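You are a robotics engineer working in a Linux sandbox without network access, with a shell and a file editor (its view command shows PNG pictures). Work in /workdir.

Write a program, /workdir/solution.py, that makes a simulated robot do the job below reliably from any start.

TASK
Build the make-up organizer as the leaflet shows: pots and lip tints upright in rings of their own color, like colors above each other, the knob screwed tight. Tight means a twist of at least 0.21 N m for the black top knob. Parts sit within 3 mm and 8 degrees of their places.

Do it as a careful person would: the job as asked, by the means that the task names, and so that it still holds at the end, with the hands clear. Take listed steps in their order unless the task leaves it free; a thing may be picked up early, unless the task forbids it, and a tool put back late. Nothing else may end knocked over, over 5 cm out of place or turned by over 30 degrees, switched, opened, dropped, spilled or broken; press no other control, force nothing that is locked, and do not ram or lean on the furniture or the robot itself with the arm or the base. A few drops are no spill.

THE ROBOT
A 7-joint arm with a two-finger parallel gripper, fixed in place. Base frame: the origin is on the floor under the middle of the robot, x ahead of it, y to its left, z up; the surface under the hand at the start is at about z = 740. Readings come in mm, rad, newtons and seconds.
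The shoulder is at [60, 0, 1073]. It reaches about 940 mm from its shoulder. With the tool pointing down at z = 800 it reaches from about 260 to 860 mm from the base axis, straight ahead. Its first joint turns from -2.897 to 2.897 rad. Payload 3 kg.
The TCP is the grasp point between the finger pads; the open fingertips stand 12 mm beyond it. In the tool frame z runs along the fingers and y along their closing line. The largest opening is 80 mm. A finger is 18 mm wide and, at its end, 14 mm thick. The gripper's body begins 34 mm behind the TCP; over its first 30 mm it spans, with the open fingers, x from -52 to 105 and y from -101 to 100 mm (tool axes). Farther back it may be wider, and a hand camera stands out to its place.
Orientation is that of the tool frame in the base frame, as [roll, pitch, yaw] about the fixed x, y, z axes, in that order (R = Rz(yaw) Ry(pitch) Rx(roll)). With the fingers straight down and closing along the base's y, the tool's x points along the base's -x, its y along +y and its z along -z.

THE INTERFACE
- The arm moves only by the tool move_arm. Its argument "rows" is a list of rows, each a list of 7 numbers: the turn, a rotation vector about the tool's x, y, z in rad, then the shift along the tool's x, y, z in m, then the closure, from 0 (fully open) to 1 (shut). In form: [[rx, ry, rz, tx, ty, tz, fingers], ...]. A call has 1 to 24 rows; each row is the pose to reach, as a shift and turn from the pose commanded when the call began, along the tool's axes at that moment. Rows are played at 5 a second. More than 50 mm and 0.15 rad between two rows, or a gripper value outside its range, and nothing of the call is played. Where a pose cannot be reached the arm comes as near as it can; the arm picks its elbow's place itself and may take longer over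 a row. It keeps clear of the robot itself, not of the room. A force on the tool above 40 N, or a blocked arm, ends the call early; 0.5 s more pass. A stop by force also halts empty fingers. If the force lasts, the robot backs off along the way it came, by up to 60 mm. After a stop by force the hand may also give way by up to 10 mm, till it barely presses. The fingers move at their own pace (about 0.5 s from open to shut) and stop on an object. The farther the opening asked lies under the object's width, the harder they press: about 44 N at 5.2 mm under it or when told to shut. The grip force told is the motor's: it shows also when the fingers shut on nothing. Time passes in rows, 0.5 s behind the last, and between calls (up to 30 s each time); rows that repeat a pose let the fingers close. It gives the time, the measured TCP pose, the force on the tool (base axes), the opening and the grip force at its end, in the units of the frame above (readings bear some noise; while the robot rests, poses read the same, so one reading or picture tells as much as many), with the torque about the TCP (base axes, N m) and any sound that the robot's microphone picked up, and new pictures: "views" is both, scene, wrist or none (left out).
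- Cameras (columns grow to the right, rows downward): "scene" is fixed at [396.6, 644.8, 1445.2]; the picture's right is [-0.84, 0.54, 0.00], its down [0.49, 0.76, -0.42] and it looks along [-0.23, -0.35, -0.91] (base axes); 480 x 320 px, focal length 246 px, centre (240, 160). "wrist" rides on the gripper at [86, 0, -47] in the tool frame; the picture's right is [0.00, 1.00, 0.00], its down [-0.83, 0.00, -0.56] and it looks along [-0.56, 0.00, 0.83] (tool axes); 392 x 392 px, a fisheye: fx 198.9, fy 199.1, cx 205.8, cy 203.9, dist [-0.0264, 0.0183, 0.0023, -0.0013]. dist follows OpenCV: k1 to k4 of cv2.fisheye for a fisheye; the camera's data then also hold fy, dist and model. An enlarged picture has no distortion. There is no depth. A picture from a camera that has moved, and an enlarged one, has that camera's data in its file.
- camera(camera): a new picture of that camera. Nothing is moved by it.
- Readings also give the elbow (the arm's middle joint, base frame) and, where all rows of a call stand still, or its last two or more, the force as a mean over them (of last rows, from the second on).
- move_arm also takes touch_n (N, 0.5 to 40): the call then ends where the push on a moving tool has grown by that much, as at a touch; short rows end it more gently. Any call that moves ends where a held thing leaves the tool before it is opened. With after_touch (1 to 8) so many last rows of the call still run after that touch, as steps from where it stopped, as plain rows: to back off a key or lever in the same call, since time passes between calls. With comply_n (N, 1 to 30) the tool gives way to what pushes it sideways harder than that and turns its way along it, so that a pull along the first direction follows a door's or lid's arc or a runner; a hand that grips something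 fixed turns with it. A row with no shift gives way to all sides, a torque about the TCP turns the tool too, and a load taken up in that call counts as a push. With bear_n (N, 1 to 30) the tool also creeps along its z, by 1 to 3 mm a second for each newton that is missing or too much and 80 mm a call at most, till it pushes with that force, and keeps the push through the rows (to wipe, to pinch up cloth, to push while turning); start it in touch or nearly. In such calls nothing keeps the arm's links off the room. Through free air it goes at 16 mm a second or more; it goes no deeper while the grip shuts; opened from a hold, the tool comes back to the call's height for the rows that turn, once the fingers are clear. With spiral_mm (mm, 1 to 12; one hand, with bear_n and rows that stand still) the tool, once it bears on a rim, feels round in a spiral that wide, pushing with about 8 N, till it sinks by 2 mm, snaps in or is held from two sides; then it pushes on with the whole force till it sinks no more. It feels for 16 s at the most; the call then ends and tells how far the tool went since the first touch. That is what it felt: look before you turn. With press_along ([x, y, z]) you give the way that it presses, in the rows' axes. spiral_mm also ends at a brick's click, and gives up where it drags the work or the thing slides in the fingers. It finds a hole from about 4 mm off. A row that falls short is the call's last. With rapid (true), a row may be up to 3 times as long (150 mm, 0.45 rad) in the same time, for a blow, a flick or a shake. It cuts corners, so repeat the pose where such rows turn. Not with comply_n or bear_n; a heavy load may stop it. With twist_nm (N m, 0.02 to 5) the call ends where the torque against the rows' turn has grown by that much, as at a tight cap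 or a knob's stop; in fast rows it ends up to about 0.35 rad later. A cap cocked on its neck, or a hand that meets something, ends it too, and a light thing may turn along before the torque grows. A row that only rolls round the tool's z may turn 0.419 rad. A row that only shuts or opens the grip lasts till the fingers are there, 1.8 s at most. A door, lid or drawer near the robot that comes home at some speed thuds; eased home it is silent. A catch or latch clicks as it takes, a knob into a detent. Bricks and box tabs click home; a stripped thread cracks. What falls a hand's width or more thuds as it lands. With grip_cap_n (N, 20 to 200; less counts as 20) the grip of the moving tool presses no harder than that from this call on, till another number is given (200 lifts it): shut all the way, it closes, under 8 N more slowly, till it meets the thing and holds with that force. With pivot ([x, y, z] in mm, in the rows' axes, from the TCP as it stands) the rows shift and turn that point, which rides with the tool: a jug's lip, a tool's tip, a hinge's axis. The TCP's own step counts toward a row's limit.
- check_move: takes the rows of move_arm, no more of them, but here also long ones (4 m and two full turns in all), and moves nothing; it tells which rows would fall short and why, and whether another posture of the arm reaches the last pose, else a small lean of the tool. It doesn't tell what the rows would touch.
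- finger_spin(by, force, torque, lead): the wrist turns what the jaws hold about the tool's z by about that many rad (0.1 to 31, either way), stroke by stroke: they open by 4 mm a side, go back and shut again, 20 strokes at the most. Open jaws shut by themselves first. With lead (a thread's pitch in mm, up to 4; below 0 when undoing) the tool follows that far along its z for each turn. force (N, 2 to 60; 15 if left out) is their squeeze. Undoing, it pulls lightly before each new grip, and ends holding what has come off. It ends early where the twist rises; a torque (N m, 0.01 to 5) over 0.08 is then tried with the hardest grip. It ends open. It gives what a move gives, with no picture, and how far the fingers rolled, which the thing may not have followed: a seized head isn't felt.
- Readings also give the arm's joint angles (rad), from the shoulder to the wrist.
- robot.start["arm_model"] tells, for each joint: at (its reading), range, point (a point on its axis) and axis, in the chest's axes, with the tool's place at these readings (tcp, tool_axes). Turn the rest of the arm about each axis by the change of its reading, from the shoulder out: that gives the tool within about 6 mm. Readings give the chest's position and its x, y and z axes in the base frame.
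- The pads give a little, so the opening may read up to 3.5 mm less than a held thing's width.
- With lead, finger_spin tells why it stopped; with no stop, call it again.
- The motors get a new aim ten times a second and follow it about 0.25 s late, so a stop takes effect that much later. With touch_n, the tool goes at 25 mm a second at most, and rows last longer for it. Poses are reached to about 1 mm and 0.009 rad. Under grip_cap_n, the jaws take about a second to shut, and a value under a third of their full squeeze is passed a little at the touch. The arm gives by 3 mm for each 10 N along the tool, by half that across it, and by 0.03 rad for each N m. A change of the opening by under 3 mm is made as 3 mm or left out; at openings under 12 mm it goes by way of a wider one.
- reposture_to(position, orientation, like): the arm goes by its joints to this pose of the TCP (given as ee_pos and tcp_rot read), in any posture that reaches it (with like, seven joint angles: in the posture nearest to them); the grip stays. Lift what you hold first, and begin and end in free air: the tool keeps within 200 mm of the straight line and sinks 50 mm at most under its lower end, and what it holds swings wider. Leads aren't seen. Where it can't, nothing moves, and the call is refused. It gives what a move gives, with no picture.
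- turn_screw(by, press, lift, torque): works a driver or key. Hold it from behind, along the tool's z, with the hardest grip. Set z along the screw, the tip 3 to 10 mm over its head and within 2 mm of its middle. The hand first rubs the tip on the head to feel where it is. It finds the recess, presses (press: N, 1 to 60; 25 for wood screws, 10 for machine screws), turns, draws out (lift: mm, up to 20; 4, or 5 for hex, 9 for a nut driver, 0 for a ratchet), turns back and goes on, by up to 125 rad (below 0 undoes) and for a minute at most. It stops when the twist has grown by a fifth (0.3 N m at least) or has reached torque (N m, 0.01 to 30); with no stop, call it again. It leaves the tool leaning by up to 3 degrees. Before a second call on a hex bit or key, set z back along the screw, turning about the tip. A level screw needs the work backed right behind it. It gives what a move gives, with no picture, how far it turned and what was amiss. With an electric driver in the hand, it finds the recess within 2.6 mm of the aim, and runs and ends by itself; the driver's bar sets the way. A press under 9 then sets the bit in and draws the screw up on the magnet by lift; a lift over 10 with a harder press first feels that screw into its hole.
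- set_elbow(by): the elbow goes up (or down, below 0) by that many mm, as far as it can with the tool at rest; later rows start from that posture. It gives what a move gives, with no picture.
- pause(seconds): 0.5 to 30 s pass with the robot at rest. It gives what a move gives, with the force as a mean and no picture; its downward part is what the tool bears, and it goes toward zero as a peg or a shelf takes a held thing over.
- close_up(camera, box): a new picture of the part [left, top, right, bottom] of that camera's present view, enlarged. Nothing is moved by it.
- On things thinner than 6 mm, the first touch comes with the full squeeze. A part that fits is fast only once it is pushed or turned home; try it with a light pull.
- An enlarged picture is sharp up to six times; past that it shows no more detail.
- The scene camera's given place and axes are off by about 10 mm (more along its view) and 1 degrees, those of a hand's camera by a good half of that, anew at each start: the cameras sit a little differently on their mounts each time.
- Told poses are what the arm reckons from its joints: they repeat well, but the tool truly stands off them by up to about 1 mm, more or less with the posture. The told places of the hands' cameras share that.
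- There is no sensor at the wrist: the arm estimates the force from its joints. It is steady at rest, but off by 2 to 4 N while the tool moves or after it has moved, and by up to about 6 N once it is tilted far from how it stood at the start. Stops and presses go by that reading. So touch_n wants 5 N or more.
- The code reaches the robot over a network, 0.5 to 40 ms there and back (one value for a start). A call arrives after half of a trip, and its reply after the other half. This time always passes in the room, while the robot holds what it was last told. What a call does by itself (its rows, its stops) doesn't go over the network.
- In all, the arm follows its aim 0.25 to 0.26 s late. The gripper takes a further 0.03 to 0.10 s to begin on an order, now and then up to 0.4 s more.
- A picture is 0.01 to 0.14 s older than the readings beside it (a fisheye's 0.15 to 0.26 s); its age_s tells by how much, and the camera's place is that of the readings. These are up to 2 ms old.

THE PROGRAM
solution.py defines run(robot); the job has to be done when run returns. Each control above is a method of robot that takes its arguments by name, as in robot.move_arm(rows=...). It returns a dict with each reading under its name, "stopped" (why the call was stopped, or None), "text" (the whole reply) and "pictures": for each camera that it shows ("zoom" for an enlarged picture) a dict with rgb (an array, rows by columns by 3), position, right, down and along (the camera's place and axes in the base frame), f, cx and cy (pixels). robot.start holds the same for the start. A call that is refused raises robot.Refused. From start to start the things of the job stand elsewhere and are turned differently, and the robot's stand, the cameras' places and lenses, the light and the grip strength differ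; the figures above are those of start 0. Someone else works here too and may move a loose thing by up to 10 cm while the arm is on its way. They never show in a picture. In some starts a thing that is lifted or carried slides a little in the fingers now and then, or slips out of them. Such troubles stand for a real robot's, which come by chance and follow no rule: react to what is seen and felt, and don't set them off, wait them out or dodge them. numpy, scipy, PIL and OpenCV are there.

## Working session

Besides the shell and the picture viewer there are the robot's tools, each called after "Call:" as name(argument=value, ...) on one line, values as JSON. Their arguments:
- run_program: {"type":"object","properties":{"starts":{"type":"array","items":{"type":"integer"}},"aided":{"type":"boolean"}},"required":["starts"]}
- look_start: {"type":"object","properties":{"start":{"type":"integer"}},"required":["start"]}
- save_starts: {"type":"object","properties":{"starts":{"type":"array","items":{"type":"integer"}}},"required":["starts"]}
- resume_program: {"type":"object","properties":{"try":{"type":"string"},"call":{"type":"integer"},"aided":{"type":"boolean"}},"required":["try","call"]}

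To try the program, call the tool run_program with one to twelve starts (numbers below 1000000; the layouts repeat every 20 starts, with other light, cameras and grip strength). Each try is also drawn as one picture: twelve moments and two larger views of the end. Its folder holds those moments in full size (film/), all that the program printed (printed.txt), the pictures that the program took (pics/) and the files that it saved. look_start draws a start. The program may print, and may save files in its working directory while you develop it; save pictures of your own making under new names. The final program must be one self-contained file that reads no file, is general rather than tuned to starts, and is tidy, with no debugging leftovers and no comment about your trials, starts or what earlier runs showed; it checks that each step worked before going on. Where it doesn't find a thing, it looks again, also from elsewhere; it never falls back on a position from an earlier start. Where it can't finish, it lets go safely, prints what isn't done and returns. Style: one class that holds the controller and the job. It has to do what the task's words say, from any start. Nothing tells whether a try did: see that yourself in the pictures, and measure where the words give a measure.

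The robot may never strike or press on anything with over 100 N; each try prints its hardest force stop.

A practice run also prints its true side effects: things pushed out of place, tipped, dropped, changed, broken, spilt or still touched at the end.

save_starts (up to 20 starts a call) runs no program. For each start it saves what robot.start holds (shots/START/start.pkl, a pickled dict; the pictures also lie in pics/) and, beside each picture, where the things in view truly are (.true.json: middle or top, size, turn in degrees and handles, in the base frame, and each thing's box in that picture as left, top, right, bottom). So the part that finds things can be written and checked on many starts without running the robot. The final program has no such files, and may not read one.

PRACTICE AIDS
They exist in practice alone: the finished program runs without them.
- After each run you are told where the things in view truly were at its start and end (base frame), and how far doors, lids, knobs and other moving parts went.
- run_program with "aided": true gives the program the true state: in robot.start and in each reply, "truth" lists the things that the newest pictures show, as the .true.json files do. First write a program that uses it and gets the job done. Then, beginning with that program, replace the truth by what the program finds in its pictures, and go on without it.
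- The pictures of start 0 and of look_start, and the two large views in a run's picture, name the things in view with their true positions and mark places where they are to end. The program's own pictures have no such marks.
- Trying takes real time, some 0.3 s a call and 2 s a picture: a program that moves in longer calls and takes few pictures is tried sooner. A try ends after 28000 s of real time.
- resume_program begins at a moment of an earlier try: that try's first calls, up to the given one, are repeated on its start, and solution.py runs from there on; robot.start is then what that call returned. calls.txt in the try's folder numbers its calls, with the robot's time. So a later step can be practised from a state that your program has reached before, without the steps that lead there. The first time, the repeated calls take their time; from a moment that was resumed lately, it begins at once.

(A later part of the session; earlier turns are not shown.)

```bash
cd /workdir && cat src/g_job.py dev/wrap.py dev/build.sh dev/lg.sh
```

```text
    # ------------------------------------------------------------ handling

    def take(self, part, grip):
        """Comes over the part, sees that it is still there, grips it and lifts it."""
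        self.travel(raised(part.pose @ grip.pose, 45), grip.gape)
        placed = self.confirm(part, part.pose)
        if placed is None:
            part.pose = None
            raise RuntimeError(f'the {part.name} is not where it was')
        by_edges = part.flat and abs(grip.pose[1, 1]) < 0.5
        pick = raised(placed @ grip.pose, -1.2 * by_edges)
        self.go(raised(pick, 30), rest=0)
        blocked = self.go(pick, 10, 1, touch_n=8) and self.tool()[2, 3] > pick[2, 3] + 2.5
        if not blocked:
            self.set_jaws(0)
        opening = self.reading['opening']
        if blocked or not min(grip.width, part.size[1]) - (3 if part.flat else 4) < opening < grip.width + 2.5:
            self.set_jaws(grip.gape)
            part.pose = None
            raise RuntimeError(f'the fingers missed the {part.name}')
        held = inv(self.tool()) @ placed
        held[1, 3] = 0
        square = abs(part.size - opening).argmin() if part.flat else abs(held[1, :3]).argmax()
        if part.round and abs(held[1, 2]) < 0.7:
            held[:3, :3] = swing(held[:3, 2], unit(held[:3, 2] * (1, 0, 1))) @ held[:3, :3]
        else:
            held[:3, :3] = swing(held[:3, square], np.array([0, np.copysign(1, held[1, square]), 0])) @ held[:3, :3]
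        if part.flat:
            grip.width = part.size[square]
        grip.pose, grip.settled, grip.opening = inv(held), inv(held), opening
        self.held, self.grip, part.pose, part.done = part, grip, None, False
        self.go(raised(self.aim, 30), 10, 0)

    def gauge(self, picture):
        """Measures how the part sits in the fingers, and tells whether it has slid."""
        part, tool = self.held, self.tool()
        held, solids = inv(self.grip.settled), self.obstacles()
        views = self.views([picture], solids)

        def fitted(start, freedom, reaches):
            placed, support = self.fit(part.shape, start, views, solids, np.array(freedom), reaches, tool[:3, :3])
            return support + self.match(part.shape, placed[None], views)[0] / 3, placed

        score, placed = fitted(tool @ held, (0.4, 0.4, 0.4, 0.005, 0.004, 0.005), (1.5, 1.2, 1))
        slides = self.random.normal(size=(900, 3)) * (4, 5, 0.1)
        slides[600:, 2] = np.linspace(-1.3, 1.3, 300)
        tries = tool @ np.array([nudge((x, 0, z, 0, pitch, 0)) for x, z, pitch in slides]) @ held
        starts = [raised(tool @ held, -drop) for drop in (0, 4, 8, 12)]
        starts += list(tries[np.argsort(-self.match(part.shape, tries, views))[:6 if score > 0.7 else 30]])
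        better, slid = max((fitted(start, (3, 0.4, 4, 0.005, 0.08, 0.005), (4, 3, 2, 1.2, 1)) for start in starts),
                           key=lambda result: result[0])
        has_slid = better > score + 0.07 and np.dot(apart(slid, placed), (1, 30)) > 1.8
        self.grip.pose = inv(slid if has_slid else placed) @ tool
        if has_slid:
            self.grip.settled = self.grip.pose
        return has_slid

    def hover(self, stance):
        """Brings the part over its berth, allowing for how it sits in the fingers. Gives the stance
        that is still to be had, the part's pose in it, and a picture of both."""
        part = self.held
        for _ in range(4):
            ladder = part.stances[part.stances.index(stance):]
            stance, tool = next(((s, tool) for s in ladder for tool in [self.berth(part, self.grip, s)[1]]
                                 if tool is not None), (stance, None))
            if tool is None:
                raise RuntimeError(f'there is no room to put the {part.name} down')
            target = tool @ inv(self.grip.pose)
            self.travel(raised(tool, 16 + (part.entry - part.level + part.size[2] / 2 if stance == 'place' else 4)))
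            points = carry(self.aim @ inv(self.grip.pose), part.shape.points)
            picture = self.snap(np.vstack([points, points - 18 * UP]), 26 if part.round else 14)
            if not self.gauge(picture):
                break
        return stance, target, picture

    def align(self, target, picture):
        """The target as the picture shows it, which is free of the arm's own errors."""
        part = self.held
        solids = self.obstacles() + self.solids_of(part, self.tool() @ inv(self.grip.pose))
        form, start = (self.tier.shape, self.tier.pose) if part.kind == 'tint' else (BASE, np.eye(4))
        found = self.fit(form, start, [picture], solids, np.array([0.8, 0.8, 0.3, 1e-3, 1e-3, 0.004]), (2, 1.2, 1))[0]
        return pose((found @ inv(start) @ target)[:3, 3], found[:3, :3] @ start[:3, :3].T @ target[:3, :3])

    def height_over(self, target):
        return (self.tool() @ inv(self.grip.pose))[2, 3] - target[2, 3]

    def lower(self, target):
        """Lowers the part till it stands at the target's height or something keeps it up. Tells how high it stays."""
        height = self.height_over(target)
        for _ in range(4):
            self.go(raised(self.aim, -height - 2.5), 4, touch_n=7)
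            before, height = height, self.height_over(target)
            if height < 2.5 or height > before - 1.5:
                break
        return height

    def set_down(self, target, in_clips):
        """Lowers the part onto a free spot, or feels for the slot between the clips."""
        start = self.aim
        for shift in (0, 1.5, -1.5, 3, -3, 4.5, -4.5) if in_clips else ():
            self.go(raised(self.aim, start[2, 3] - self.aim[2, 3]), 8, 0)
            self.settle(pose((0, shift, 0)) @ start)
            if self.lower(target) < 5:
                return
        self.go(raised(self.aim, -self.height_over(target) - 6), 4, touch_n=6)

    def feel_in(self):
        """Lets the tool feel round for the opening, and push the part in."""
        self.reading = self.robot.move_arm(rows=self.rows([self.aim] * 2), views='none', bear_n=9, spiral_mm=4,
                                           press_along=(-self.aim[2, :3]).tolist())
        self.aim = self.tool()

    def insert(self, target):
        """Lowers the part into its place and tells whether it went in."""
        part = self.held
        rise = part.entry - part.level + part.size[2] / 2 + 3
        self.settle(raised(target @ self.grip.pose, rise), part.size[0] / 2 * (not part.round))
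        if part.kind == 'knob':
            return self.start_thread(target)
        if self.lower(target) > 2.5 and not part.flat:
            self.feel_in()
        if self.height_over(target) < 2.5:
            return True
        self.go(raised(self.aim, rise + 13 - self.height_over(target)), 8)
        return False

    def start_thread(self, target):
        """Sets the knob on the rod and turns it half round. Tells whether a light pull finds it caught."""
        free = self.reading['wrist_force'][2]
        if not self.go(raised(self.aim, -11), 2, touch_n=6):
            return False
        axis = pose((self.aim @ inv(self.grip.pose))[:3, 3])
        turns = [axis @ pose(rotation=yaw(-angle)) @ inv(axis) @ self.aim for angle in np.arange(1, 24) * 0.14]
        for some in (turns[:12], turns[12:]):
            self.play(some, twist_nm=0.5)
        self.go(raised(self.tool(), 3), 1, 3)
        caught = self.reading['wrist_force'][2] < free - 5
        self.go(raised(self.aim, -3 if caught else 15), 5)
        return caught

    def tighten(self, target):
        """Grips the knob on the rod's axis and screws it down. Tells whether it is tight."""
        knob, self.held = self.held, None
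        self.set_jaws(knob.width + 10)
        heading = np.arctan2(-self.aim[0, 1], self.aim[1, 1]) + self.reading['joint angles'][6] + 1.4
        self.settle(pose((*target[:2, 3], ROD_TOP + 15), downward(heading)))
        tight = 0
        for _ in range(7):
            self.reading = self.robot.finger_spin(by=31, force=25, torque=0.35, lead=1.25)
            self.aim, self.opening = self.tool(), self.reading['opening']
            tight = tight + 1 if 'torque' in (self.reading['stopped'] or '') else 0
            if tight and self.reading['fingers rolled'] < 1 or tight > 2:
                return True
        return False

    def let_go(self):
        """Opens the fingers and rises."""
        self.held = None
        self.set_jaws(max(self.grip.width + 7, self.reading['opening']))
        self.play(self.line(raised(self.aim, 20), 10) + [raised(self.aim, 35)] + [raised(self.aim, 50)] * 3)

    def deliver(self, stance):
        """Puts the held part in its place, or down on a free spot, and looks at how it came to rest."""
        part = self.held
        for shift in (*SHIFTS[:None if part.flat else 4], None):
            stance, target, picture = self.hover(stance if shift or stance != 'place' else 'stand')
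            if stance != 'place':
                self.set_down(target, part.flat and stance == 'upend')
                break
            aligned = self.align(target, picture) @ pose((*shift, 0))
            if self.insert(aligned):
                break
        part.seen = (self.tool() @ inv(self.grip.pose))[:3, 3]
        tight = part.kind != 'knob' or stance != 'place' or self.tighten(aligned)
        self.let_go()
        placed = self.confirm(part, target) if stance == 'place' else None
        if placed is not None:
            self.note(part, placed)
        if placed is None or not self.in_place(part):
            self.look_for(part, part.seen, 25, [target])
        part.done = stance == 'place' and tight and part.pose is not None and self.in_place(part)

    # ------------------------------------------------------------ the job

    def move(self, part, stance):
        grip = self.plan(part, stance)
        if grip:
            self.take(part, grip)
            self.deliver(stance)
        return bool(grip)

    def drag(self, part):
        """Draws a part that lies too near to other things into the open, with the shut fingers pressed on it."""
        press, shift = self.plan_drag(part)
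        if press is None:
            return False
        self.travel(raised(press, 25), 0)
        if self.go(raised(press, -6), 5, touch_n=5):
            self.reading = self.robot.move_arm(rows=self.rows(self.line(pose(shift) @ self.aim, 6)), views='none', bear_n=6)
        self.aim = self.tool()
        self.go(raised(self.aim, 40), 10)
        self.look_for(part, part.seen + shift / 2, 40)
        return True

    def advance(self, parts):
        """Takes one of the parts a step nearer to its place, or else clears room round it."""
        for part in self.parts:
            if part.pose is None and (part.seen is not None or any(part is other for other in parts)):
                self.find(part)
        on_base = [part for part in parts if abs(carry(part.pose, part.shape.points)[:, :2]).max(1).min() < 90]
        for group in (on_base, parts):
            for rung in range(4):
                if any((rung or part.pose[2, 2] > 0.8) and self.move(part, part.stances[rung]) for part in group):
                    return
            if any(self.drag(part) for part in group):
                return
        others = [other for other in self.parts if other.pose is not None and not other.done and other.kind != parts[0].kind
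                  and apart(other.pose, parts[0].pose)[0] < 170 and other.round]
        for other in sorted(others, key=lambda other: apart(other.pose, parts[0].pose)[0]):
            if any(self.move(other, stance) for stance in other.stances[1:]):
                return
        parts[0].pose = None
        raise RuntimeError(f'the {parts[0].name} cannot be gripped')

    def back_off(self):
        """After a step that went wrong: rises, and puts down what is still in the fingers."""
        self.go(raised(self.tool(), 40), 15)
        if self.held:
            self.deliver('stand')

    def pursue(self, open_task):
        """Works on the parts of which the test is true, until there are none."""
        for _ in range(24):
            parts = list(filter(open_task, self.parts))
            if not parts:
                return
            try:
                self.advance(parts)
            except RuntimeError as trouble:
                print(f'Trying again: {trouble}.')
                self.back_off()
        raise LookupError(f'the {parts[0].name} would not go in')

    def inspect(self):
        """Looks the top of the organizer over, and takes back what does not stand in its place."""
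        pictures = self.look_around((0, 0, 100), 230, 90, 3, (-0.2, 0.1))
        for part in self.parts:
            if part.kind in ('knob', 'tint'):
                solids = self.obstacles(part)
                score, placed = self.rate(part, part.pose, self.views(pictures, solids), solids)
                self.note(part, placed)
                if score < SURE or not self.in_place(part):
                    part.done = self.look_for(part, part.seen, 25) and self.in_place(part)

    def build(self):
        self.survey(self.find_site())
        if any(part.pose is None for part in self.parts):
            self.survey([], (0.05, 0.35), ZONES + OUTSKIRTS)
        self.pursue(lambda part: part.kind in ('collar', 'knob') and part.pose is not None and part.pose[2, 2] <= 0.8)
        for kind in KINDS:
            self.pursue(lambda part: part.kind == kind and not part.done)
        self.inspect()
        self.pursue(lambda part: not part.done)

    def give_up(self):
        """Sets down whatever is still in the fingers, and lifts the hand clear."""
        for step in (self.back_off, lambda: self.held and self.go(raised(self.aim, -250), 5, touch_n=5),
                     lambda: self.held and self.let_go(), lambda: self.go(raised(self.aim, 60))):
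            try:
                step()
            except (RuntimeError, self.robot.Refused) as trouble:
                print(f'While stopping: {trouble}.')

    def work(self):
        try:
            self.build()
        except (LookupError, RuntimeError, self.robot.Refused) as trouble:
            print(f'Stopping: {trouble}.')
            self.give_up()
        missing = [part.name for part in self.parts if not part.done]
        print(f'Not done: {", ".join(missing)}.' if missing else 'The organizer is built.')


def run(robot):
    Organizer(robot).work()


# ======== dev wrapper
import pickle, time, base64, zlib, traceback
np.set_printoptions(precision=2, suppress=True, linewidth=200)
class Counting:
    def __init__(s, r, start, n): s.r=r; s.n=n; s.start=start; s.Refused=r.Refused; s.wall=0; s.t0=time.time(); s.n0=n; s.truth=[]
    def __getattr__(s, k):
        f=getattr(s.r,k)
        def g(**kw):
            if s.n>LIMIT+s.n0 or time.time()-s.t0>WALL: raise KeyboardInterrupt
            s.n+=1; t=time.time(); out=f(**kw); s.wall+=time.time()-t
            if k=='finger_spin' or 'spiral_mm' in kw or out.get('sound') or (out.get('stopped') and 'as much' not in out['stopped']) or (k=='check_move' and 'short' in out['text']): LOG.append(f"   [{s.n} {k}] {out.get('stopped')} | {out.get('sound')} | {out['text'][:120] if k=='check_move' else (out['ee_pos'],out['text'][out['text'].find('chest axes')+60:][-200:].replace(chr(10),'; ')) if k!='move_arm' or 'spiral_mm' in kw else ''}")
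            if out.get('truth'): s.truth=out['truth']
            if k=='reposture_to': LOG.append(f"   [{s.n} reposture] {out['joint angles']}")
            return out
        return g
FORCE=[]; LOG=[]; LIMIT=750; WALL=2100; TROUBLES=4
def desc(T):
    return 'None' if T is None else f"{T[:3,3].round(1)} ax{T[:3,2].round(3)} yaw{np.degrees(np.arctan2(T[1,0],T[0,0])):.1f}"
class Dev(Organizer):
    count=0; pending=None; dropped=[]
    def log(s,*a): LOG.append(f"{s.robot.n:4d} t{s.reading['t']:.0f} "+' '.join(str(x) for x in a))
    def develop(s,shot,wrist=True):
        p=super().develop(shot,wrist); p.jpg=cv2.imencode('.png',shot['rgb'])[1]; p.call=s.robot.n; return p
    def keep(s,tag,pictures,**kw):
        ps=[Record(**{k:v for k,v in vars(p).items() if k not in('lab','hsv','likeness','eye','depth','vacant')}) for p in pictures]
        name=f'{s.robot.n:04d}_{tag}.pkl'
        pickle.dump(dict(pictures=ps,state=s.state(),**kw),open(name,'wb'))
    def state(s):
        return dict(board_hue=s.board_hue,site=s.site,mount=s.mount,aim=s.aim,opening=s.opening,fixtures=s.fixtures,leaflet=s.leaflet,n=s.robot.n,reading={k:v for k,v in s.reading.items() if k!='pictures'},
                    parts=[{k:v for k,v in vars(p).items() if k in('pose','seen','done','tries')} for p in s.parts],held=[i for i,p in enumerate(s.parts) if p is s.held],
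                    grip=s.grip and Record(**{k:v for k,v in vars(s.grip).items() if k!='points'}),start={k:(v if k!='pictures' else {'wrist':{**v['wrist'],'rgb':np.zeros(v['wrist']['rgb'].shape[:2]+(0,))}}) for k,v in s.robot.start.items()})
    def snap(s,*a):
        s.last=super().snap(*a); return s.last
    def fit(s,*a,**k):
        r=super().fit(*a,**k); s.fits=getattr(s,'fits',[])[-50:]+[(a[1],*r)]; return r
    def find_leaflet(s,P):
        s.keep('survey',P); super().find_leaflet(P); lf=s.leaflet[0]; s.log('leaflet',round(lf[0]-lf[3]),round(lf[2],3))
    def calibrate(s,P):
        q=super().calibrate(P); s.log('calibrate',round(q,2),s.site[:3,3],s.mount[:3,3]); return q
    def find_in_holders(s,P):
        super().find_in_holders(P)
        s.log('holders',[(round(float(q),2),p.pose is not None and round(float(p.pose[0,3]),1)) for (a,T,q),p in zip(s.fits[-8:],s.parts)])
    def locate(s,part,P,lo,hi,hints=(),decoys=()):
        t=time.process_time(); r=super().locate(part,P,lo,hi,hints,decoys); s.log('locate',part.name,round(r[0],2),desc(r[1]),s.tru(r[1]) if r[1] is not None and len(P)<6 else '',f'{time.process_time()-t:.1f}s')
        if len(P)<6: s.keep('locate',P,part=part.name,result=r,box=(lo,hi),hints=hints,truth=s.robot.truth)
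        return r
    def confirm(s,part,T):
        r=super().confirm(part,T); a,F,q=s.fits[-1]; m=s.match(part.shape,F[None],s.views([s.last],s.obstacles(part)))[0]
        s.log('confirm',part.name,'FAIL' if r is None else 'ok',f'sup {q:.2f} match {m:.2f} d',(F-T)[:3,3].round(1),round(turn_of(F[:3,:3]@T[:3,:3].T)[2]*1e3)); s.keep('confirm',[s.last],part=part.name,expected=T,result=(q,F)); return r
    def plan(s,part,stance):
        t=time.process_time(); g=super().plan(part,stance)
        if g: T=part.pose@g.pose; s.log('PLAN',part.name,stance,f'risk {g.risk:.1f} w{g.width} at',inv(g.pose)[:3,3].round(1),f'lean {np.arcsin(T[2,0]):.2f} head {np.degrees(np.arctan2(-T[0,1],T[1,1])):.0f} {time.process_time()-t:.1f}s')
        else: s.log('PLAN',part.name,stance,f'none {time.process_time()-t:.1f}s')
        return g
    def take(s,part,grip):
        super().take(part,grip); s.log('took',s.reading['opening'],s.tru(s.tool()@inv(grip.pose)) if 0 else '')
    def drag(s,part):
        t=time.process_time(); r=super().drag(part); s.log('DRAG',part.name,r,desc(part.pose)); return r
    def plan_drag(s,part):
        t=time.process_time(); r=super().plan_drag(part); s.log('plan_drag',desc(r[0]),r[1],f'{time.process_time()-t:.1f}s'); return r
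    def travel(s,end,opening=None):
        k=[i for i,p in enumerate(s.parts) if p is s.held]
        if k and k[0] in FORCE and k[0] not in s.dropped:
            s.dropped=s.dropped+k; way=s.route(s.aim,end); poses=[]
            for stop in way: poses+=s.line(stop,start=poses[-1] if poses else None)
            n=int(np.random.default_rng(int(s.reading['t']*10)).uniform(.15,1)*len(poses)); rows=s.rows(poses[max(0,n-18):n+2]) if n<=18 else None
            if rows is None: s.play(poses[:n-18]); rows=s.rows(poses[n-18:n+2])
            for r in rows[-2:]: r[6]=float(max(0,1-(s.reading['opening']+5)/80))
            s.reading=s.robot.move_arm(rows=rows+rows[-1:]*2,views='none'); s.aim=s.tool(); lost,s.held=s.held,None; lost.seen=(s.aim@inv(s.grip.pose))[:3,3]; s.opening=s.reading['opening']
            s.log('FORCED DROP',lost.name,n,len(poses),lost.seen.round()); raise RuntimeError('forced')
        return super().travel(end,opening)
    def tru(s,T):
        if not s.robot.truth: return ''
        e,t=min(((carry(inv(s.site),t['centre'])-T[:3,3],t) for t in s.robot.truth),key=lambda x:np.linalg.norm(x[0]))
        return f" TRUE{(e@s.tool()[:3,:3]).round(1)} tilt {t['tilt']}/{np.degrees(np.arccos(T[2,2].clip(-1,1))):.0f}" if np.linalg.norm(e)<60 else ''
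    def gauge(s,p):
        a=s.grip.settled; s.keep('gauge',[p],part=s.held.name,before=a,expected=s.tool()@inv(a),result=(0,None)); s.fits=[]; r=super().gauge(p); A,B=inv(a),inv(s.grip.pose); T=inv(s.tool()); w=max(s.fits[1:],key=lambda f:f[2]); W=T@w[1]
        s.log('gauge','SLID' if r else '',f'sup {s.fits[0][2]:.2f} d',(B-A)[:3,3].round(1),(turn_of(B[:3,:3]@A[:3,:3].T)*1e3).round(),f'wide {w[2]:.2f}',(W-A)[:3,3].round(1),(turn_of(W[:3,:3]@A[:3,:3].T)*1e3).round(),s.tru(s.tool()@B))
        f=f'{s.robot.n:04d}_gauge.pkl'; d=pickle.load(open(f,'rb')); d['result']=(0,s.tool()@B); pickle.dump(d,open(f,'wb')); return r
    def hover(s,stance):
        r=super().hover(stance); T=s.aim; s.log('hover',r[0],r[1][:3,3].round(),f'lean {np.arcsin(T[2,0]):.2f} head {np.degrees(np.arctan2(-T[0,1],T[1,1])):.0f}'); return r
    def align(s,T,p):
        r=super().align(T,p); a,F,q=s.fits[-1]; s.log(f'align sup {q:.2f}',(r-T)[:3,3].round(1),(turn_of(r[:3,:3]@T[:3,:3].T)*1e3).round()); return r
    def settle(s,goal,lever=0):
        n=s.robot.n; super().settle(goal,lever); T=s.tool(); s.log('settle',s.robot.n-n,(T-goal)[:3,3].round(1),(turn_of(T[:3,:3]@goal[:3,:3].T)*1e3).round())
    def height_over(s,T):
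        h=super().height_over(T)
        if s.pending!=s.robot.n: s.log('height',(s.tool()@inv(s.grip.pose)-T)[:3,3].round(1),'F',(np.array(s.reading['wrist_force'])@s.aim[:3,:3].T@s.aim[:3,:3]@s.site[:3,:3]).round(1),'M',(np.array(s.reading['torque'])@s.site[:3,:3]).round(2))
        s.pending=s.robot.n; return h
    def insert(s,T):
        r=super().insert(T)
        if not r: s.log('insert MISSED')
        return r
    def start_thread(s,T):
        f=s.reading['wrist_force'][2]; s.trace=[]; r=super().start_thread(T); s.log('thread',r,f,s.trace); s.trace=None; return r
    def play(s,*a,**k):
        r=super().play(*a,**k)
        if getattr(s,'trace',None) is not None: s.trace.append((round(float(s.tool()[2,3]),1),s.reading['wrist_force'],s.reading['torque'][2]))
        return r
    def rate(s,part,*a,**k):
        r=super().rate(part,*a,**k)
        if part.done: s.log('rate',part.name,round(r[0],2),desc(r[1]))
        return r
    def deliver(s,stance):
        p=s.held; super().deliver(stance); s.log('== delivered',p.name,stance,p.done,'' if p.done else desc(p.pose))
    def advance(s,parts):
        pickle.dump(s.state(),open(f'{s.robot.n:04d}_state.pkl','wb'))
        s.troubles=getattr(s,'troubles',0)
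        if s.troubles>TROUBLES: raise KeyboardInterrupt
        try: super().advance(parts)
        except Exception as e: s.log('!! TROUBLE',repr(e)); s.troubles+='forced' not in repr(e); raise
    def survey(s,*a,**k):
        if not (RESUME and s.count==0): super().survey(*a,**k)
        s.count+=1
    def find_site(s): return [] if RESUME else super().find_site()
RESUME=None
def run(robot):
    st=RESUME and pickle.loads(zlib.decompress(base64.b64decode(RESUME))); t=time.time()
    o=Dev(Counting(robot,st['start'] if st else robot.start,st['n'] if st else 0))
    if st:
        for k in('board_hue','site','mount','aim','opening','fixtures','reading'): setattr(o,k,st.get(k,26))
        o.leaflet=st.get('leaflet') or o.fixtures[-22:]; o.fixtures=BOARD_SOLIDS+BASE_SOLIDS
        for p,d in zip(o.parts,st['parts']): vars(p).update(d)
    try: o.work()
    except KeyboardInterrupt: print('ABORTED')
    except Exception: print(traceback.format_exc()[-900:])
    finally:
        print(f"calls {o.robot.n} sim {o.reading['t']:.0f}s wall {time.time()-t:.0f}s in calls {o.robot.wall:.0f}s; missed {sum('MISSED' in l for l in LOG)} slid {sum('SLID' in l for l in LOG)} fail {sum('FAIL' in l for l in LOG)}")
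        open('log.txt','w').write('\n'.join(LOG)+'\n'); pickle.dump(o.state(),open('end.pkl','wb'))
#!/bin/bash
# build.sh [final | state.pkl | -] [extra python line]
cd /workdir; cat src/*.py > solution.py
[ "$1" = final ] && exit
cat dev/wrap.py >> solution.py
[ -n "$1" ] && [ "$1" != - ] && python -c "import base64,zlib;print('RESUME=%r'%base64.b64encode(zlib.compress(open('$1','rb').read())))" >> solution.py
[ -n "$2" ] && echo "$2" >> solution.py
python -m py_compile solution.py
#!/bin/bash
# lg.sh NNN : the unusual lines of the logs
for d in /workdir/runs/$1*; do echo "== $d"; python - $d/log.txt <<'P'
import sys,re
n=0
for l in open(sys.argv[1]):
    l=re.sub(r' +',' ',l.strip()).replace('walnut ','').replace('white ','').replace('-0. ','0 ').replace('-0.]','0]')
    if re.search(r'confirm .* ok sup (0\.[6-9]|0\.5[5-9])|hover place|settle|== deliv.*True|PLAN .* place risk|calibrate 0.[6-9]|leaflet',l): continue
    if re.search(r' align sup 0\.[5-9]',l) or re.search(r'gauge sup 0\.[5-9]',l): continue
    if re.search(r' locate .* 0\.[5-9]\d* .*ax\[ ?0\.?\d* +0\.?\d* +1\. *\]',l.replace('-0','0')): continue
    m=re.search(r'height \[ ?(\S+) (\S+) (\S+?) ?\]',l)
    if m and abs(float(m[3]))<1.5: continue
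    print(l[:230])
P
done
```

```bash
cd /workdir && dev/build.sh - "TROUBLES=6; WALL=3000; LIMIT=1100" && ls runs | tail -5
```

```text
018_start9
019_start1
020_start1
021_start0
022_start22
```

Call:
run_program(starts=[23,28], aided=true)

```text
start 23: the program ran to its end; ended at 44 s after 42 calls; force stops 0; side effects: none; picture: runs/023_start23/film.png
truly, at the start (base frame, mm): long side rail middle [262.0, 545.0, 767.0], turned 45.0 degrees; white divider middle [152.0, 435.0, 775.0], turned 45.0 degrees; long side rail middle [286.0, 520.0, 767.0], turned 45.0 degrees; white divider middle [177.0, 410.0, 775.0], turned 45.0 degrees; long side rail middle [311.0, 495.0, 767.0], turned 45.0 degrees; white divider middle [201.0, 385.0, 775.0], turned 45.0 degrees; long side rail middle [336.0, 470.0, 767.0], turned 45.0 degrees; white divider middle [226.0, 361.0, 775.0], turned 45.0 degrees; red blush pot middle [434.0, 1.0, 760.0], turned -37.0 degrees; pink blush pot middle [448.0, 126.0, 768.0], turned -62.0 degrees; orange blush pot middle [594.0, 67.0, 756.0], turned -155.0 degrees; purple blush pot middle [467.0, 191.0, 768.0], turned -45.0 degrees; round upper tier middle [608.0, 231.0, 763.0], turned -59.0 degrees; brass collar middle [509.0, 451.0, 750.0], turned -47.0 degrees; red lip tint middle [134.0, 325.0, 775.0], turned -18.0 degrees; pink lip tint middle [310.0, 135.0, 749.0], turned -53.0 degrees
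truly, at the end (base frame, mm): long side rail middle [262.0, 545.0, 767.0], turned 45.0 degrees; white divider middle [152.0, 435.0, 775.0], turned 45.0 degrees; long side rail middle [286.0, 520.0, 767.0], turned 45.0 degrees; white divider middle [177.0, 410.0, 775.0], turned 45.0 degrees; long side rail middle [311.0, 495.0, 767.0], turned 45.0 degrees; white divider middle [201.0, 385.0, 775.0], turned 45.0 degrees; long side rail middle [336.0, 470.0, 767.0], turned 45.0 degrees; white divider middle [226.0, 361.0, 775.0], turned 45.0 degrees; red blush pot middle [434.0, 1.0, 760.0], turned -37.0 degrees; pink blush pot middle [448.0, 126.0, 768.0], turned -62.0 degrees; orange blush pot middle [594.0, 67.0, 756.0], turned -155.0 degrees; purple blush pot middle [467.0, 191.0, 768.0], turned -45.0 degrees; round upper tier middle [608.0, 231.0, 763.0], turned -59.0 degrees; brass collar middle [509.0, 451.0, 750.0], turned -47.0 degrees; red lip tint middle [134.0, 325.0, 775.0], turned -18.0 degrees; pink lip tint middle [310.0, 135.0, 749.0], turned -53.0 degrees
Stopping: the base was not found.
Not done: walnut rail, walnut rail, walnut rail, walnut rail, white divider, white divider, white divider, white divider, red pot, purple pot, pink pot, orange pot, tier, brass collar, black knob, red tint, purple tint, pink tint, orange tint.
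calls 42 sim 44s wall 51s in calls 47s; missed 0 slid 0 fail 0

start 28: the program ran to its end; ended at 1226 s after 667 calls; force stops 0; side effects: none; picture: runs/023_start28/film.png
truly, at the start (base frame, mm): long side rail middle [226.0, 721.0, 767.0], turned 45.0 degrees; white divider middle [117.0, 612.0, 775.0], turned 45.0 degrees; long side rail middle [251.0, 697.0, 767.0], turned 45.0 degrees; white divider middle [141.0, 587.0, 775.0], turned 45.0 degrees; long side rail middle [276.0, 672.0, 767.0], turned 45.0 degrees; white divider middle [166.0, 562.0, 775.0], turned 45.0 degrees; long side rail middle [300.0, 647.0, 767.0], turned 45.0 degrees; white divider middle [191.0, 537.0, 775.0], turned 45.0 degrees; red blush pot middle [563.0, 269.0, 756.0], turned 174.0 degrees; pink blush pot middle [376.0, 313.0, 768.0], turned -45.0 degrees; orange blush pot middle [469.0, 194.0, 756.0], turned 12.0 degrees; purple blush pot middle [431.0, 368.0, 768.0], turned -45.0 degrees; round upper tier middle [549.0, 422.0, 763.0], turned 45.0 degrees; brass collar middle [445.0, 609.0, 759.0], turned -148.0 degrees; red lip tint middle [293.0, 315.0, 775.0], turned 162.0 degrees; pink lip tint middle [351.0, 262.0, 775.0], turned -114.0 degrees
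truly, at the end (base frame, mm): long side rail middle [299.0, 555.0, 781.0], turned 45.0 degrees; white divider middle [327.0, 469.0, 789.0], turned -135.0 degrees; long side rail middle [300.0, 441.0, 781.0], turned -45.0 degrees; white divider middle [327.0, 529.0, 789.0], turned 135.0 degrees; long side rail middle [415.0, 556.0, 781.0], turned -45.0 degrees; long side rail middle [415.0, 442.0, 781.0], turned 45.0 degrees; red blush pot middle [357.0, 440.0, 782.0], turned 98.0 degrees; pink blush pot middle [416.0, 499.0, 782.0], turned -75.0 degrees; orange blush pot middle [358.0, 559.0, 782.0], turned 11.0 degrees; purple blush pot middle [297.0, 499.0, 782.0], turned 150.0 degrees; round upper tier middle [358.0, 499.0, 829.0], turned -45.0 degrees; brass collar middle [358.0, 498.0, 847.0], turned -144.0 degrees; red lip tint middle [293.0, 315.0, 775.0], turned 162.0 degrees; pink lip tint middle [351.0, 262.0, 775.0], turned -114.0 degrees; orange lip tint middle [107.0, 508.0, 775.0], turned -37.0 degrees; purple lip tint middle [297.0, 603.0, 787.0], turned -94.0 degrees
Trying again: the black knob is not where it was.
Trying again: the white divider slipped out of the fingers.
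Trying again: the white divider slipped out of the fingers.
Trying again: the white divider is not where it was.
Trying again: the white divider is not where it was.
Trying again: the black knob is not where it was.
Trying again: the black knob is not where it was.
ABORTED
calls 667 sim 1226s wall 1506s in calls 1275s; missed 3 slid 1 fail 5
```

```bash
cd /workdir && cat runs/023_start23/log.txt | cut -c1-220; ls runs/023_start23 runs/023_start23/pics | head -40; dev/lg.sh 023_start28
```

```text
   [16 check_move] None | None | would fall short: row 5 (row 5: the arm would meet the robot's body; short by 285.0 mm and 0.122 rad; another posture of
   [25 reposture] [1.618, 0.236, 0.087, 1.728, 0.284, 1.274, 1.211]
   [26 check_move] None | None | would fall short: row 3, 4, 5, 6, 7 (row 3: the arm would meet the robot's body; short by 77.0 mm and 0.052 rad; another
   [27 check_move] None | None | would fall short: row 3, 4, 5, 6, 7 (row 3: the arm would meet the robot's body; short by 42.0 mm and 0.035 rad; another
   [28 check_move] None | None | would fall short: row 3, 4, 5, 6, 7 (row 3: the arm would meet the robot's body; short by 79.0 mm and 0.07 rad; another 
   [29 check_move] None | None | would fall short: row 3, 4, 5, 6, 7 (row 3: the arm would meet the robot's body; short by 99.0 mm and 0.105 rad; another
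   [30 check_move] None | None | would fall short: row 3, 4, 5, 6, 7 (row 3: the arm would meet the robot's body; short by 33.0 mm and 0.035 rad; another
   [31 check_move] None | None | would fall short: row 3, 4, 5, 6, 7 (row 3: the arm would meet the robot's body; short by 94.0 mm and 0.122 rad; another
   [32 check_move] None | None | would fall short: row 3, 4, 5, 6, 7 (row 3: the arm would meet the robot's body; short by 14.0 mm and 0.017 rad; another
   [33 check_move] None | None | would fall short: row 3, 4, 5, 6, 7 (row 3: the arm would meet the robot's body; short by 3.0 mm and 0.0 rad; another po
   [34 check_move] None | None | would fall short: row 4, 5, 6, 7 (row 4: the arm would meet the robot's body; short by 334.0 mm and 0.559 rad; another p
   [35 check_move] None | None | would fall short: row 3, 4, 5, 6, 7 (row 3: the arm would meet the robot's body; short by 72.0 mm and 0.227 rad; another
   [36 check_move] None | None | would fall short: row 4, 5, 6, 7 (row 4: joint 2, 4 at its end (1 is at the shoulder); short by 318.0 mm and 0.628 rad; 
   [37 check_move] None | None | would fall short: row 3, 4, 5, 6, 7 (row 3: joint 2, 4, 7 at its end (1 is at the shoulder); short by 3.0 mm and 0.017 r
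   [38 check_move] None | None | would fall short: row 4, 5, 6, 7 (row 4: joint 2, 4 at its end (1 is at the shoulder); short by 321.0 mm and 0.75 rad; a
   [39 check_move] None | None | would fall short: row 4, 5, 6, 7 (row 4: joint 2, 4, 7 at its end (1 is at the shoulder); short by 355.0 mm and 0.925 ra
runs/023_start23:
calls.txt
end.pkl
film
film.png
log.txt
pics
printed.txt
solution.py

runs/023_start23/pics:
000_scene.json
000_scene.png
000_wrist.json
000_wrist.png
001_scene.json
001_scene.png
004_zoom.json
004_zoom.png
005_scene.json
005_scene.png
010_zoom.json
010_zoom.png
011_scene.json
011_scene.png
016_zoom.json
016_zoom.png
017_scene.json
017_scene.png
026_zoom.json
026_zoom.png
027_scene.json
027_scene.png
045_scene.json
045_scene.png
== /workdir/runs/023_start28
[53 reposture] [1.129, -0.424, 0.04, 2.649, 0.082, 1.054, 0.337]
83 t126 holders [(0.57, 65.3), (0.56, 65.2), (0.52, 65.1), (0.65, 65.1), (0.64, -90.2), (0.68, -90.0), (0.74, -89.9), (0.69, -89.9)]
93 t170 locate black knob 0.54 [196.3 -70.7 -0.1] ax[ 0. 0. -1.] yaw-4.5 9.6s
[102 reposture] [1.042, 0.377, -0.024, 1.752, -0.258, 0.899, 1.171]
106 t221 locate black knob 0.49 [196.5 -70.9 0.2] ax[ 0. 0. -1.] yaw-3.7 1.8s
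106 t221 PLAN black knob stand none 1.5s
106 t221 PLAN black knob lie none 1.6s
107 t221 PLAN black knob upend risk 8.2 w30 at [-0.5 0 6.3] lean -0.12 head -15 3.5s
110 t241 confirm black knob FAIL sup 0.43 match 0.19 d [-0.1 0.1 0. ] -4
110 t241 !! TROUBLE RuntimeError('the black knob is not where it was')
122 t260 locate black knob 0.52 [196.4 -70.8 0. ] ax[ 0. 0 -1.] yaw42.3 1.3s
143 t296 took 4.4
147 t304 height [ 0.1 0. 35. ] F [ 1.4 0.1 -0.9] M [-0.45 0.18 0.22]
148 t305 height [ 0. 0. 27.2] F [-1.2 0.4 2.3] M [-0.48 -0.14 0.11]
149 t306 height [-0.3 0. 26.8] F [-0.8 0.6 0.5] M [-0.37 -0.06 0.1 ]
150 t307 insert MISSED
155 t314 height [0 -0.5 35.3] F [0.7 1.3 0.2] M [-0.28 0.01 -0.04]
156 t316 height [0 -0.1 27.2] F [-0.1 0.3 1. ] M [-0.19 0.06 -0.05]
157 t317 height [-0.2 0.1 27. ] F [-1.1 -1.3 0.8] M [-0.08 0.04 -0.08]
158 t318 insert MISSED
163 t325 height [-0.1 -0.2 35.1] F [-0.1 0.7 -0.9] M [-0.15 -0.12 -0.11]
164 t326 height [-0.3 0.2 28.4] F [-0.5 -1.2 0.4] M [ 0.11 -0.23 -0.09]
165 t327 height [-0.5 0.1 28.1] F [-0.8 -0.1 0.9] M [ 0.06 -0.15 0.03]
166 t328 insert MISSED
171 t335 height [-0.1 -0.7 35.3] F [0.6 0.8 0.9] M [-0.19 0.08 -0.02]
184 t355 took 4.4
189 t364 height [ 0.1 -0.2 35. ] F [-1.7 1.1 0.9] M [-0.25 -0.06 0.35]
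202 t384 took 4.4
208 t396 height [-0.3 0.4 35. ] F [ 2.2 -0.2 1.4] M [-0.26 0.18 0.18]
222 t418 took 4.4
224 t422 gauge SLID sup 0.62 d [-0.4 0.2 2.6] [ 0. 50. 1.] wide 0.78 [-0.4 0.2 2.6] [ 0. 50. 1.] TRUE[ 1.3 0.1 -2.5] tilt 3/3
229 t429 height [ 0.1 0.8 34.6] F [-0.1 0.4 0.5] M [-0.08 -0.07 0.01]
230 t432 height [ 1. 0 9.] F [ 1.2 -0.6 -0.2] M [0.05 0.06 0. ]
245 t450 took 5.1
252 t466 height [-0.1 -0.5 55.8] F [1.8 0.8 1.2] M [-0.11 0.3 0.02]
[258 reposture] [0.953, 0.374, 0.058, 1.705, 0.0, 1.138, -2.916]
[268 move_arm] stopped in row 4: the held thing left the tool; the commanded pose is now the measured one | None |
268 t493 !! TROUBLE RuntimeError('the divider slipped out of the fingers')
[289 reposture] [0.29, -0.009, 0.904, 2.274, 0.333, 0.799, -1.388]
[294 reposture] [1.206, 0.394, 0.01, 1.663, 0.185, 1.262, -2.393]
303 t553 took 5.1
307 t561 height [-0.3 0 55.1] F [ 1.4 -0.7 0.7] M [-0.08 0.13 0.07]
322 t585 took 5.1
[323 move_arm] stopped in row 4: the held thing left the tool; the commanded pose is now the measured one | None |
323 t586 !! TROUBLE RuntimeError('the divider slipped out of the fingers')
334 t603 locate divider 0.56 [-122.6 234.2 17.6] ax[-0.04 0.95 0.31] yaw-180.0 TRUE[-2.2 3.6 -6.5] tilt 55/72 3.0s
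[342 reposture] [1.604, -0.033, -0.278, 2.316, 0.305, 0.752, -1.244]
346 t626 locate divider 0.82 [-123.8 231.5 23.1] ax[-0.11 0.81 0.57] yaw178.7 TRUE[ 0.4 -0.2 -1.6] tilt 55/55 0.3s
352 t637 confirm divider FAIL sup 0.30 match -0.01 d [-1. -0.9 0. ] 31
352 t637 !! TROUBLE RuntimeError('the divider is not where it was')
365 t662 locate divider 0.71 [-90.5 252.5 22.8] ax[0.01 0.13 0.99] yaw-0.3 TRUE[ 1. 0 -2.5] tilt 8/7 0.7s
375 t676 locate divider 0.64 [-90.5 252.1 23.5] ax[0. 0.13 0.99] yaw0.0 TRUE[-0.4 -0.1 -2. ] tilt 8/8 0.4s
375 t676 PLAN divider place none 0.1s
375 t676 PLAN divider stand none 1.1s
376 t676 PLAN divider stand risk 21.5 w69.00000000000001 at [11.6 0 20.7] lean -0.00 head 90 1.3s
383 t693 took 68.3
385 t696 hover stand [-87. 405. 11.] lean -0.13 head 90
385 t696 height [-0.4 0 19.9] F [ 0.2 -0.4 0.1] M [-0.19 -0.02 0.12]
399 t718 == delivered divider stand False [-86.5 404.8 11.3] ax[0 0 1.] yaw-0.2
410 t743 took 5.1
416 t756 height [0 -0.1 55. ] F [ 1. -0.3 -0.4] M [-0.04 0.27 0.13]
420 t763 PLAN divider stand none 1.1s
420 t763 PLAN divider upend none 0.0s
421 t763 PLAN divider lie risk 13.7 w51.175934740420026 at [-25.9 -5.2 7.5] lean 0.24 head -172 3.2s
425 t779 confirm divider FAIL sup 0.17 match 0.41 d [ 1.6 -0.5 0 ] 32
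425 t779 !! TROUBLE RuntimeError('the divider is not where it was')
[428 reposture] [1.381, 0.075, 0.072, 2.258, 0.159, 0.475, -2.71]
439 t802 locate divider 0.79 [-125.2 235.1 12.2] ax[-0.09 1. -0.01] yaw-174.9 TRUE[ 0.2 0.4 -1.4] tilt 91/91 0.8s
[448 reposture] [1.197, -0.04, 0.131, 2.321, 0.319, 0.756, -1.251]
451 t822 locate divider 0.81 [-125.5 235. 12. ] ax[-0.08 1. -0.03] yaw-174.8 TRUE[-0.8 -0.1 -1.3] tilt 91/92 0.6s
452 t822 PLAN divider stand risk 14.6 w69.17456268813248 at [-8.9 0.3 13.5] lean -0.48 head -85 2.6s
459 t839 took 68.3
464 t856 hover stand [-130. 405. 11.] lean 1.10 head -60
464 t856 height [ 0.2 -0.3 19.5] F [0.1 2.3 0.9] M [-0.42 0 0.04]
478 t879 locate divider 0.75 [-128.7 405.1 11.5] ax[ 0. 0. -1.] yaw-151.7 TRUE[-1.1 0.8 -1.9] tilt 0/180 0.5s
478 t879 == delivered divider stand False [-128.7 405.1 11.5] ax[0 0 1.] yaw-151.7
487 t898 took 5.1
491 t907 height [ 0.1 -0.1 54.5] F [ 0.6 0.2 -0.4] M [-0.2 0.3 0.23]
503 t930 took 38.8
509 t941 height [ 0.2 -0.3 7.3] F [ 0.6 -0.6 -0.3] M [-0.06 0.22 0.18]
522 t962 took 38.8
529 t978 height [ 0. -0.4 8.4] F [ 0.4 -1.1 -1.7] M [0 0.17 0.01]
543 t1005 took 38.8
548 t1014 height [-0.1 0.4 8. ] F [ 1.5 -1.9 -1.1] M [-0.12 0.18 -0.1 ]
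561 t1036 took 38.8
563 t1039 hover stand [-130. -360. 4.] lean 0.06 head -0
563 t1039 height [ 1.3 1.4 17.9] F [ 2.8 0.1 -0.1] M [-0.01 0.37 0.16]
576 t1059 == delivered orange pot place False [-128.6 -358.5 4.1] ax[0 0 1.] yaw97.8
584 t1075 took 38.4
[586 reposture] [0.356, -0.099, -0.01, 2.349, -0.089, 0.913, -1.169]
592 t1094 height [-0.9 -0.4 7.9] F [ 1.9 -1.9 -0.1] M [0.04 0.21 0.03]
605 t1112 took 33.0
611 t1124 height [ 0. 0.3 23.7] F [ 0.6 -0.4 -1.9] M [-0.2 0.3 -0.22]
623 t1146 took 20.1
625 t1149 align sup 0.00 [0. 0. 0.] [0. 0. 0.]
628 t1154 height [ 0.3 -0.3 27.9] F [ 1.1 -0.8 -0.1] M [-0.18 0.28 0.33]
[634 reposture] [1.011, 0.131, 0.037, 2.082, -0.073, 0.878, -2.311]
638 t1176 confirm black knob FAIL sup 0.37 match 0.38 d [-0.3 0.1 0. ] -16
638 t1176 !! TROUBLE RuntimeError('the black knob is not where it was')
650 t1194 locate black knob 0.52 [196.4 -71.2 0.1] ax[ 0. 0 -1.] yaw11.8 1.5s
[663 reposture] [0.967, 0.326, -0.012, 1.855, -0.19, 0.756, 0.691]
666 t1224 confirm black knob FAIL sup 0.33 match 0.34 d [-0.5 0.8 0. ] -1
666 t1224 !! TROUBLE RuntimeError('the black knob is not where it was')
```

View /workdir/runs/023_start23/pics/001_scene.png

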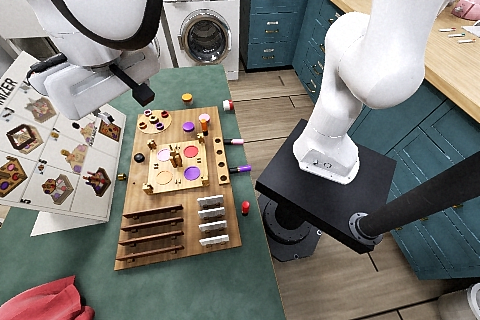

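```bash
cd /workdir && cat dev/off.py dev/show.py dev/ed.py; ls shots | head -30; python dev/show.py 023_start28 0110 0638 0666 0625 2>&1 | tail -3
```

```text
import pickle,sys,glob,time
sys.path.insert(0,'/workdir')
exec(''.join(open(f).read() for f in sorted(glob.glob('/workdir/src/*.py'))))
np.set_printoptions(precision=2,suppress=True,linewidth=170)
def load(i,calibrated=True):
    S,st,B=pickle.load(open(f'/workdir/data/s{i}.pkl','rb')); o=Organizer(Record(start=st)); P={}
    for p in S:
        if p['box'] is None: continue
        q=o.develop(p); q.tool=p['T']; q.opening=80; q.rgb=p['rgb']; P[p['name']]=q
    o.set_site(B); o.fixtures=BOARD_SOLIDS+BASE_SOLIDS
    if calibrated:
        o.quality=o.calibrate([P[n] for n in('a_0','b_0','c_0','d_0')])
    return o,P,st,B
def draw(o,p,items,solids=(),sc=2,reach=1.5,rgb=None):
    im=cv2.resize((p.rgb if rgb is None else rgb)[:,:,::-1],None,fx=sc,fy=sc,interpolation=cv2.INTER_CUBIC); E=inv(o.eye(p))
    for form,T in items:
        e=o.measure(p,form,T,reach,solids)
        for X,col in((e.points,(0,255,0)),(e.points+e.across*e.miss[:,None],(255,255,0))):
            c=carry(E,X); u=(c[:,:2]/c[:,2:]*p.focal+p.centre)*sc
            for a,b in u.astype(int): cv2.circle(im,(a,b),1 if col[0]==0 else 0,col,-1)
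    return im
def mont(ims,cols,out='/workdir/tmp/a.png'):
    ims=list(ims)
    while len(ims)%cols: ims.append(ims[0]*0)
    cv2.imwrite(out,np.vstack([np.hstack(ims[k:k+cols]) for k in range(0,len(ims),cols)]))
def revive(p):
    rgb=p.rgb.astype(np.float32)/255
    p.lab=cv2.GaussianBlur(cv2.cvtColor(rgb,cv2.COLOR_RGB2Lab),(0,0),0.7); p.hsv=cv2.cvtColor(cv2.GaussianBlur(rgb,(0,0),0.9),cv2.COLOR_RGB2HSV); return p
def blank(site,mount):
    o=Organizer(Record(start=pickle.load(open('/workdir/data/s0.pkl','rb'))[1])); o.set_site(site); o.mount=mount; o.fixtures=BOARD_SOLIDS+BASE_SOLIDS; return o
def part_of(o,name): return [p for p in o.parts if p.name==name][0]
def unpack(f):
    d=pickle.load(open(f,'rb')); st=d['state'] if 'state' in d else d; o=Organizer(Record(start=st['start']))
    for k in('site','mount','aim','opening','fixtures','reading','grip'): setattr(o,k,st[k])
    o.leaflet=st.get('leaflet') or o.fixtures[-22:]; o.fixtures=BOARD_SOLIDS+BASE_SOLIDS
    o.board_hue=st.get('board_hue',27.5)
    for p,q in zip(o.parts,st['parts']): vars(p).update(q)
    o.held=o.parts[st['held'][0]] if st['held'] else None
    for p in d.get('pictures',[]): p.rgb=cv2.imdecode(p.jpg,1); revive(p)
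    return o,d.get('pictures'),d
def outline(o,p,items,sc=1.3,text=''):
    im=cv2.resize(p.rgb[:,:,::-1],None,fx=sc,fy=sc,interpolation=cv2.INTER_CUBIC); E=inv(o.eye(p)); p=o.views([p],[])[0]
    for form,T,col,solids in items:
        if T is None: continue
        e=o.measure(p,form,T,8,solids); c=carry(E,e.points); u=(c[:,:2]/c[:,2:]*p.focal+p.centre)*sc
        for a,b in u.astype(int): cv2.circle(im,(a,b),1,col,-1)
    cv2.putText(im,text,(3,14),0,.5,(0,255,255)); return im
# show.py run call[:k] ... : saved pictures with the fitted outlines
exec(open('/workdir/dev/off.py').read())
run=glob.glob(f'/workdir/runs/{sys.argv[1]}*')[0]; ims=[]
for n in sys.argv[2:]:
    n,_,ks=n.partition(':')
    for f in sorted(glob.glob(f'{run}/{int(n):04d}_*.pkl')):
        if 'state' in f: continue
        o,P,d=unpack(f); part=part_of(o,d['part']) if 'part' in d else None
        for p in ([P[int(k)] for k in ks] if ks else P[:3]): ims.append(outline(o,p,[(part.shape,d.get('expected'),(255,0,255),[]),(part.shape,d['result'][1],(0,255,0),[])],sc=1.1,text=f.split('/')[-1]))
mont(ims,min(len(ims),4))
def sub(p,a,b,n=1):
    s=open(p).read(); assert s.count(a)>=1,(p,a); open(p,'w').write(s.replace(a,b) if n==0 else s.replace(a,b,n))
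def span(p,a,b,new):
    s=open(p).read(); i=s.index(a); j=s.index(b,i); open(p,'w').write(s[:i]+new+s[j:])
A,B,C,D,E,F,G=['/workdir/src/'+n+'.py' for n in('a_geom','b_model','c_hand','d_vision','e_find','f_plan','g_job')]; W='/workdir/dev/wrap.py'
0
1
10
11
12
13
14
15
16
17
18
19
2
3
4
5
6
7
8
9
```

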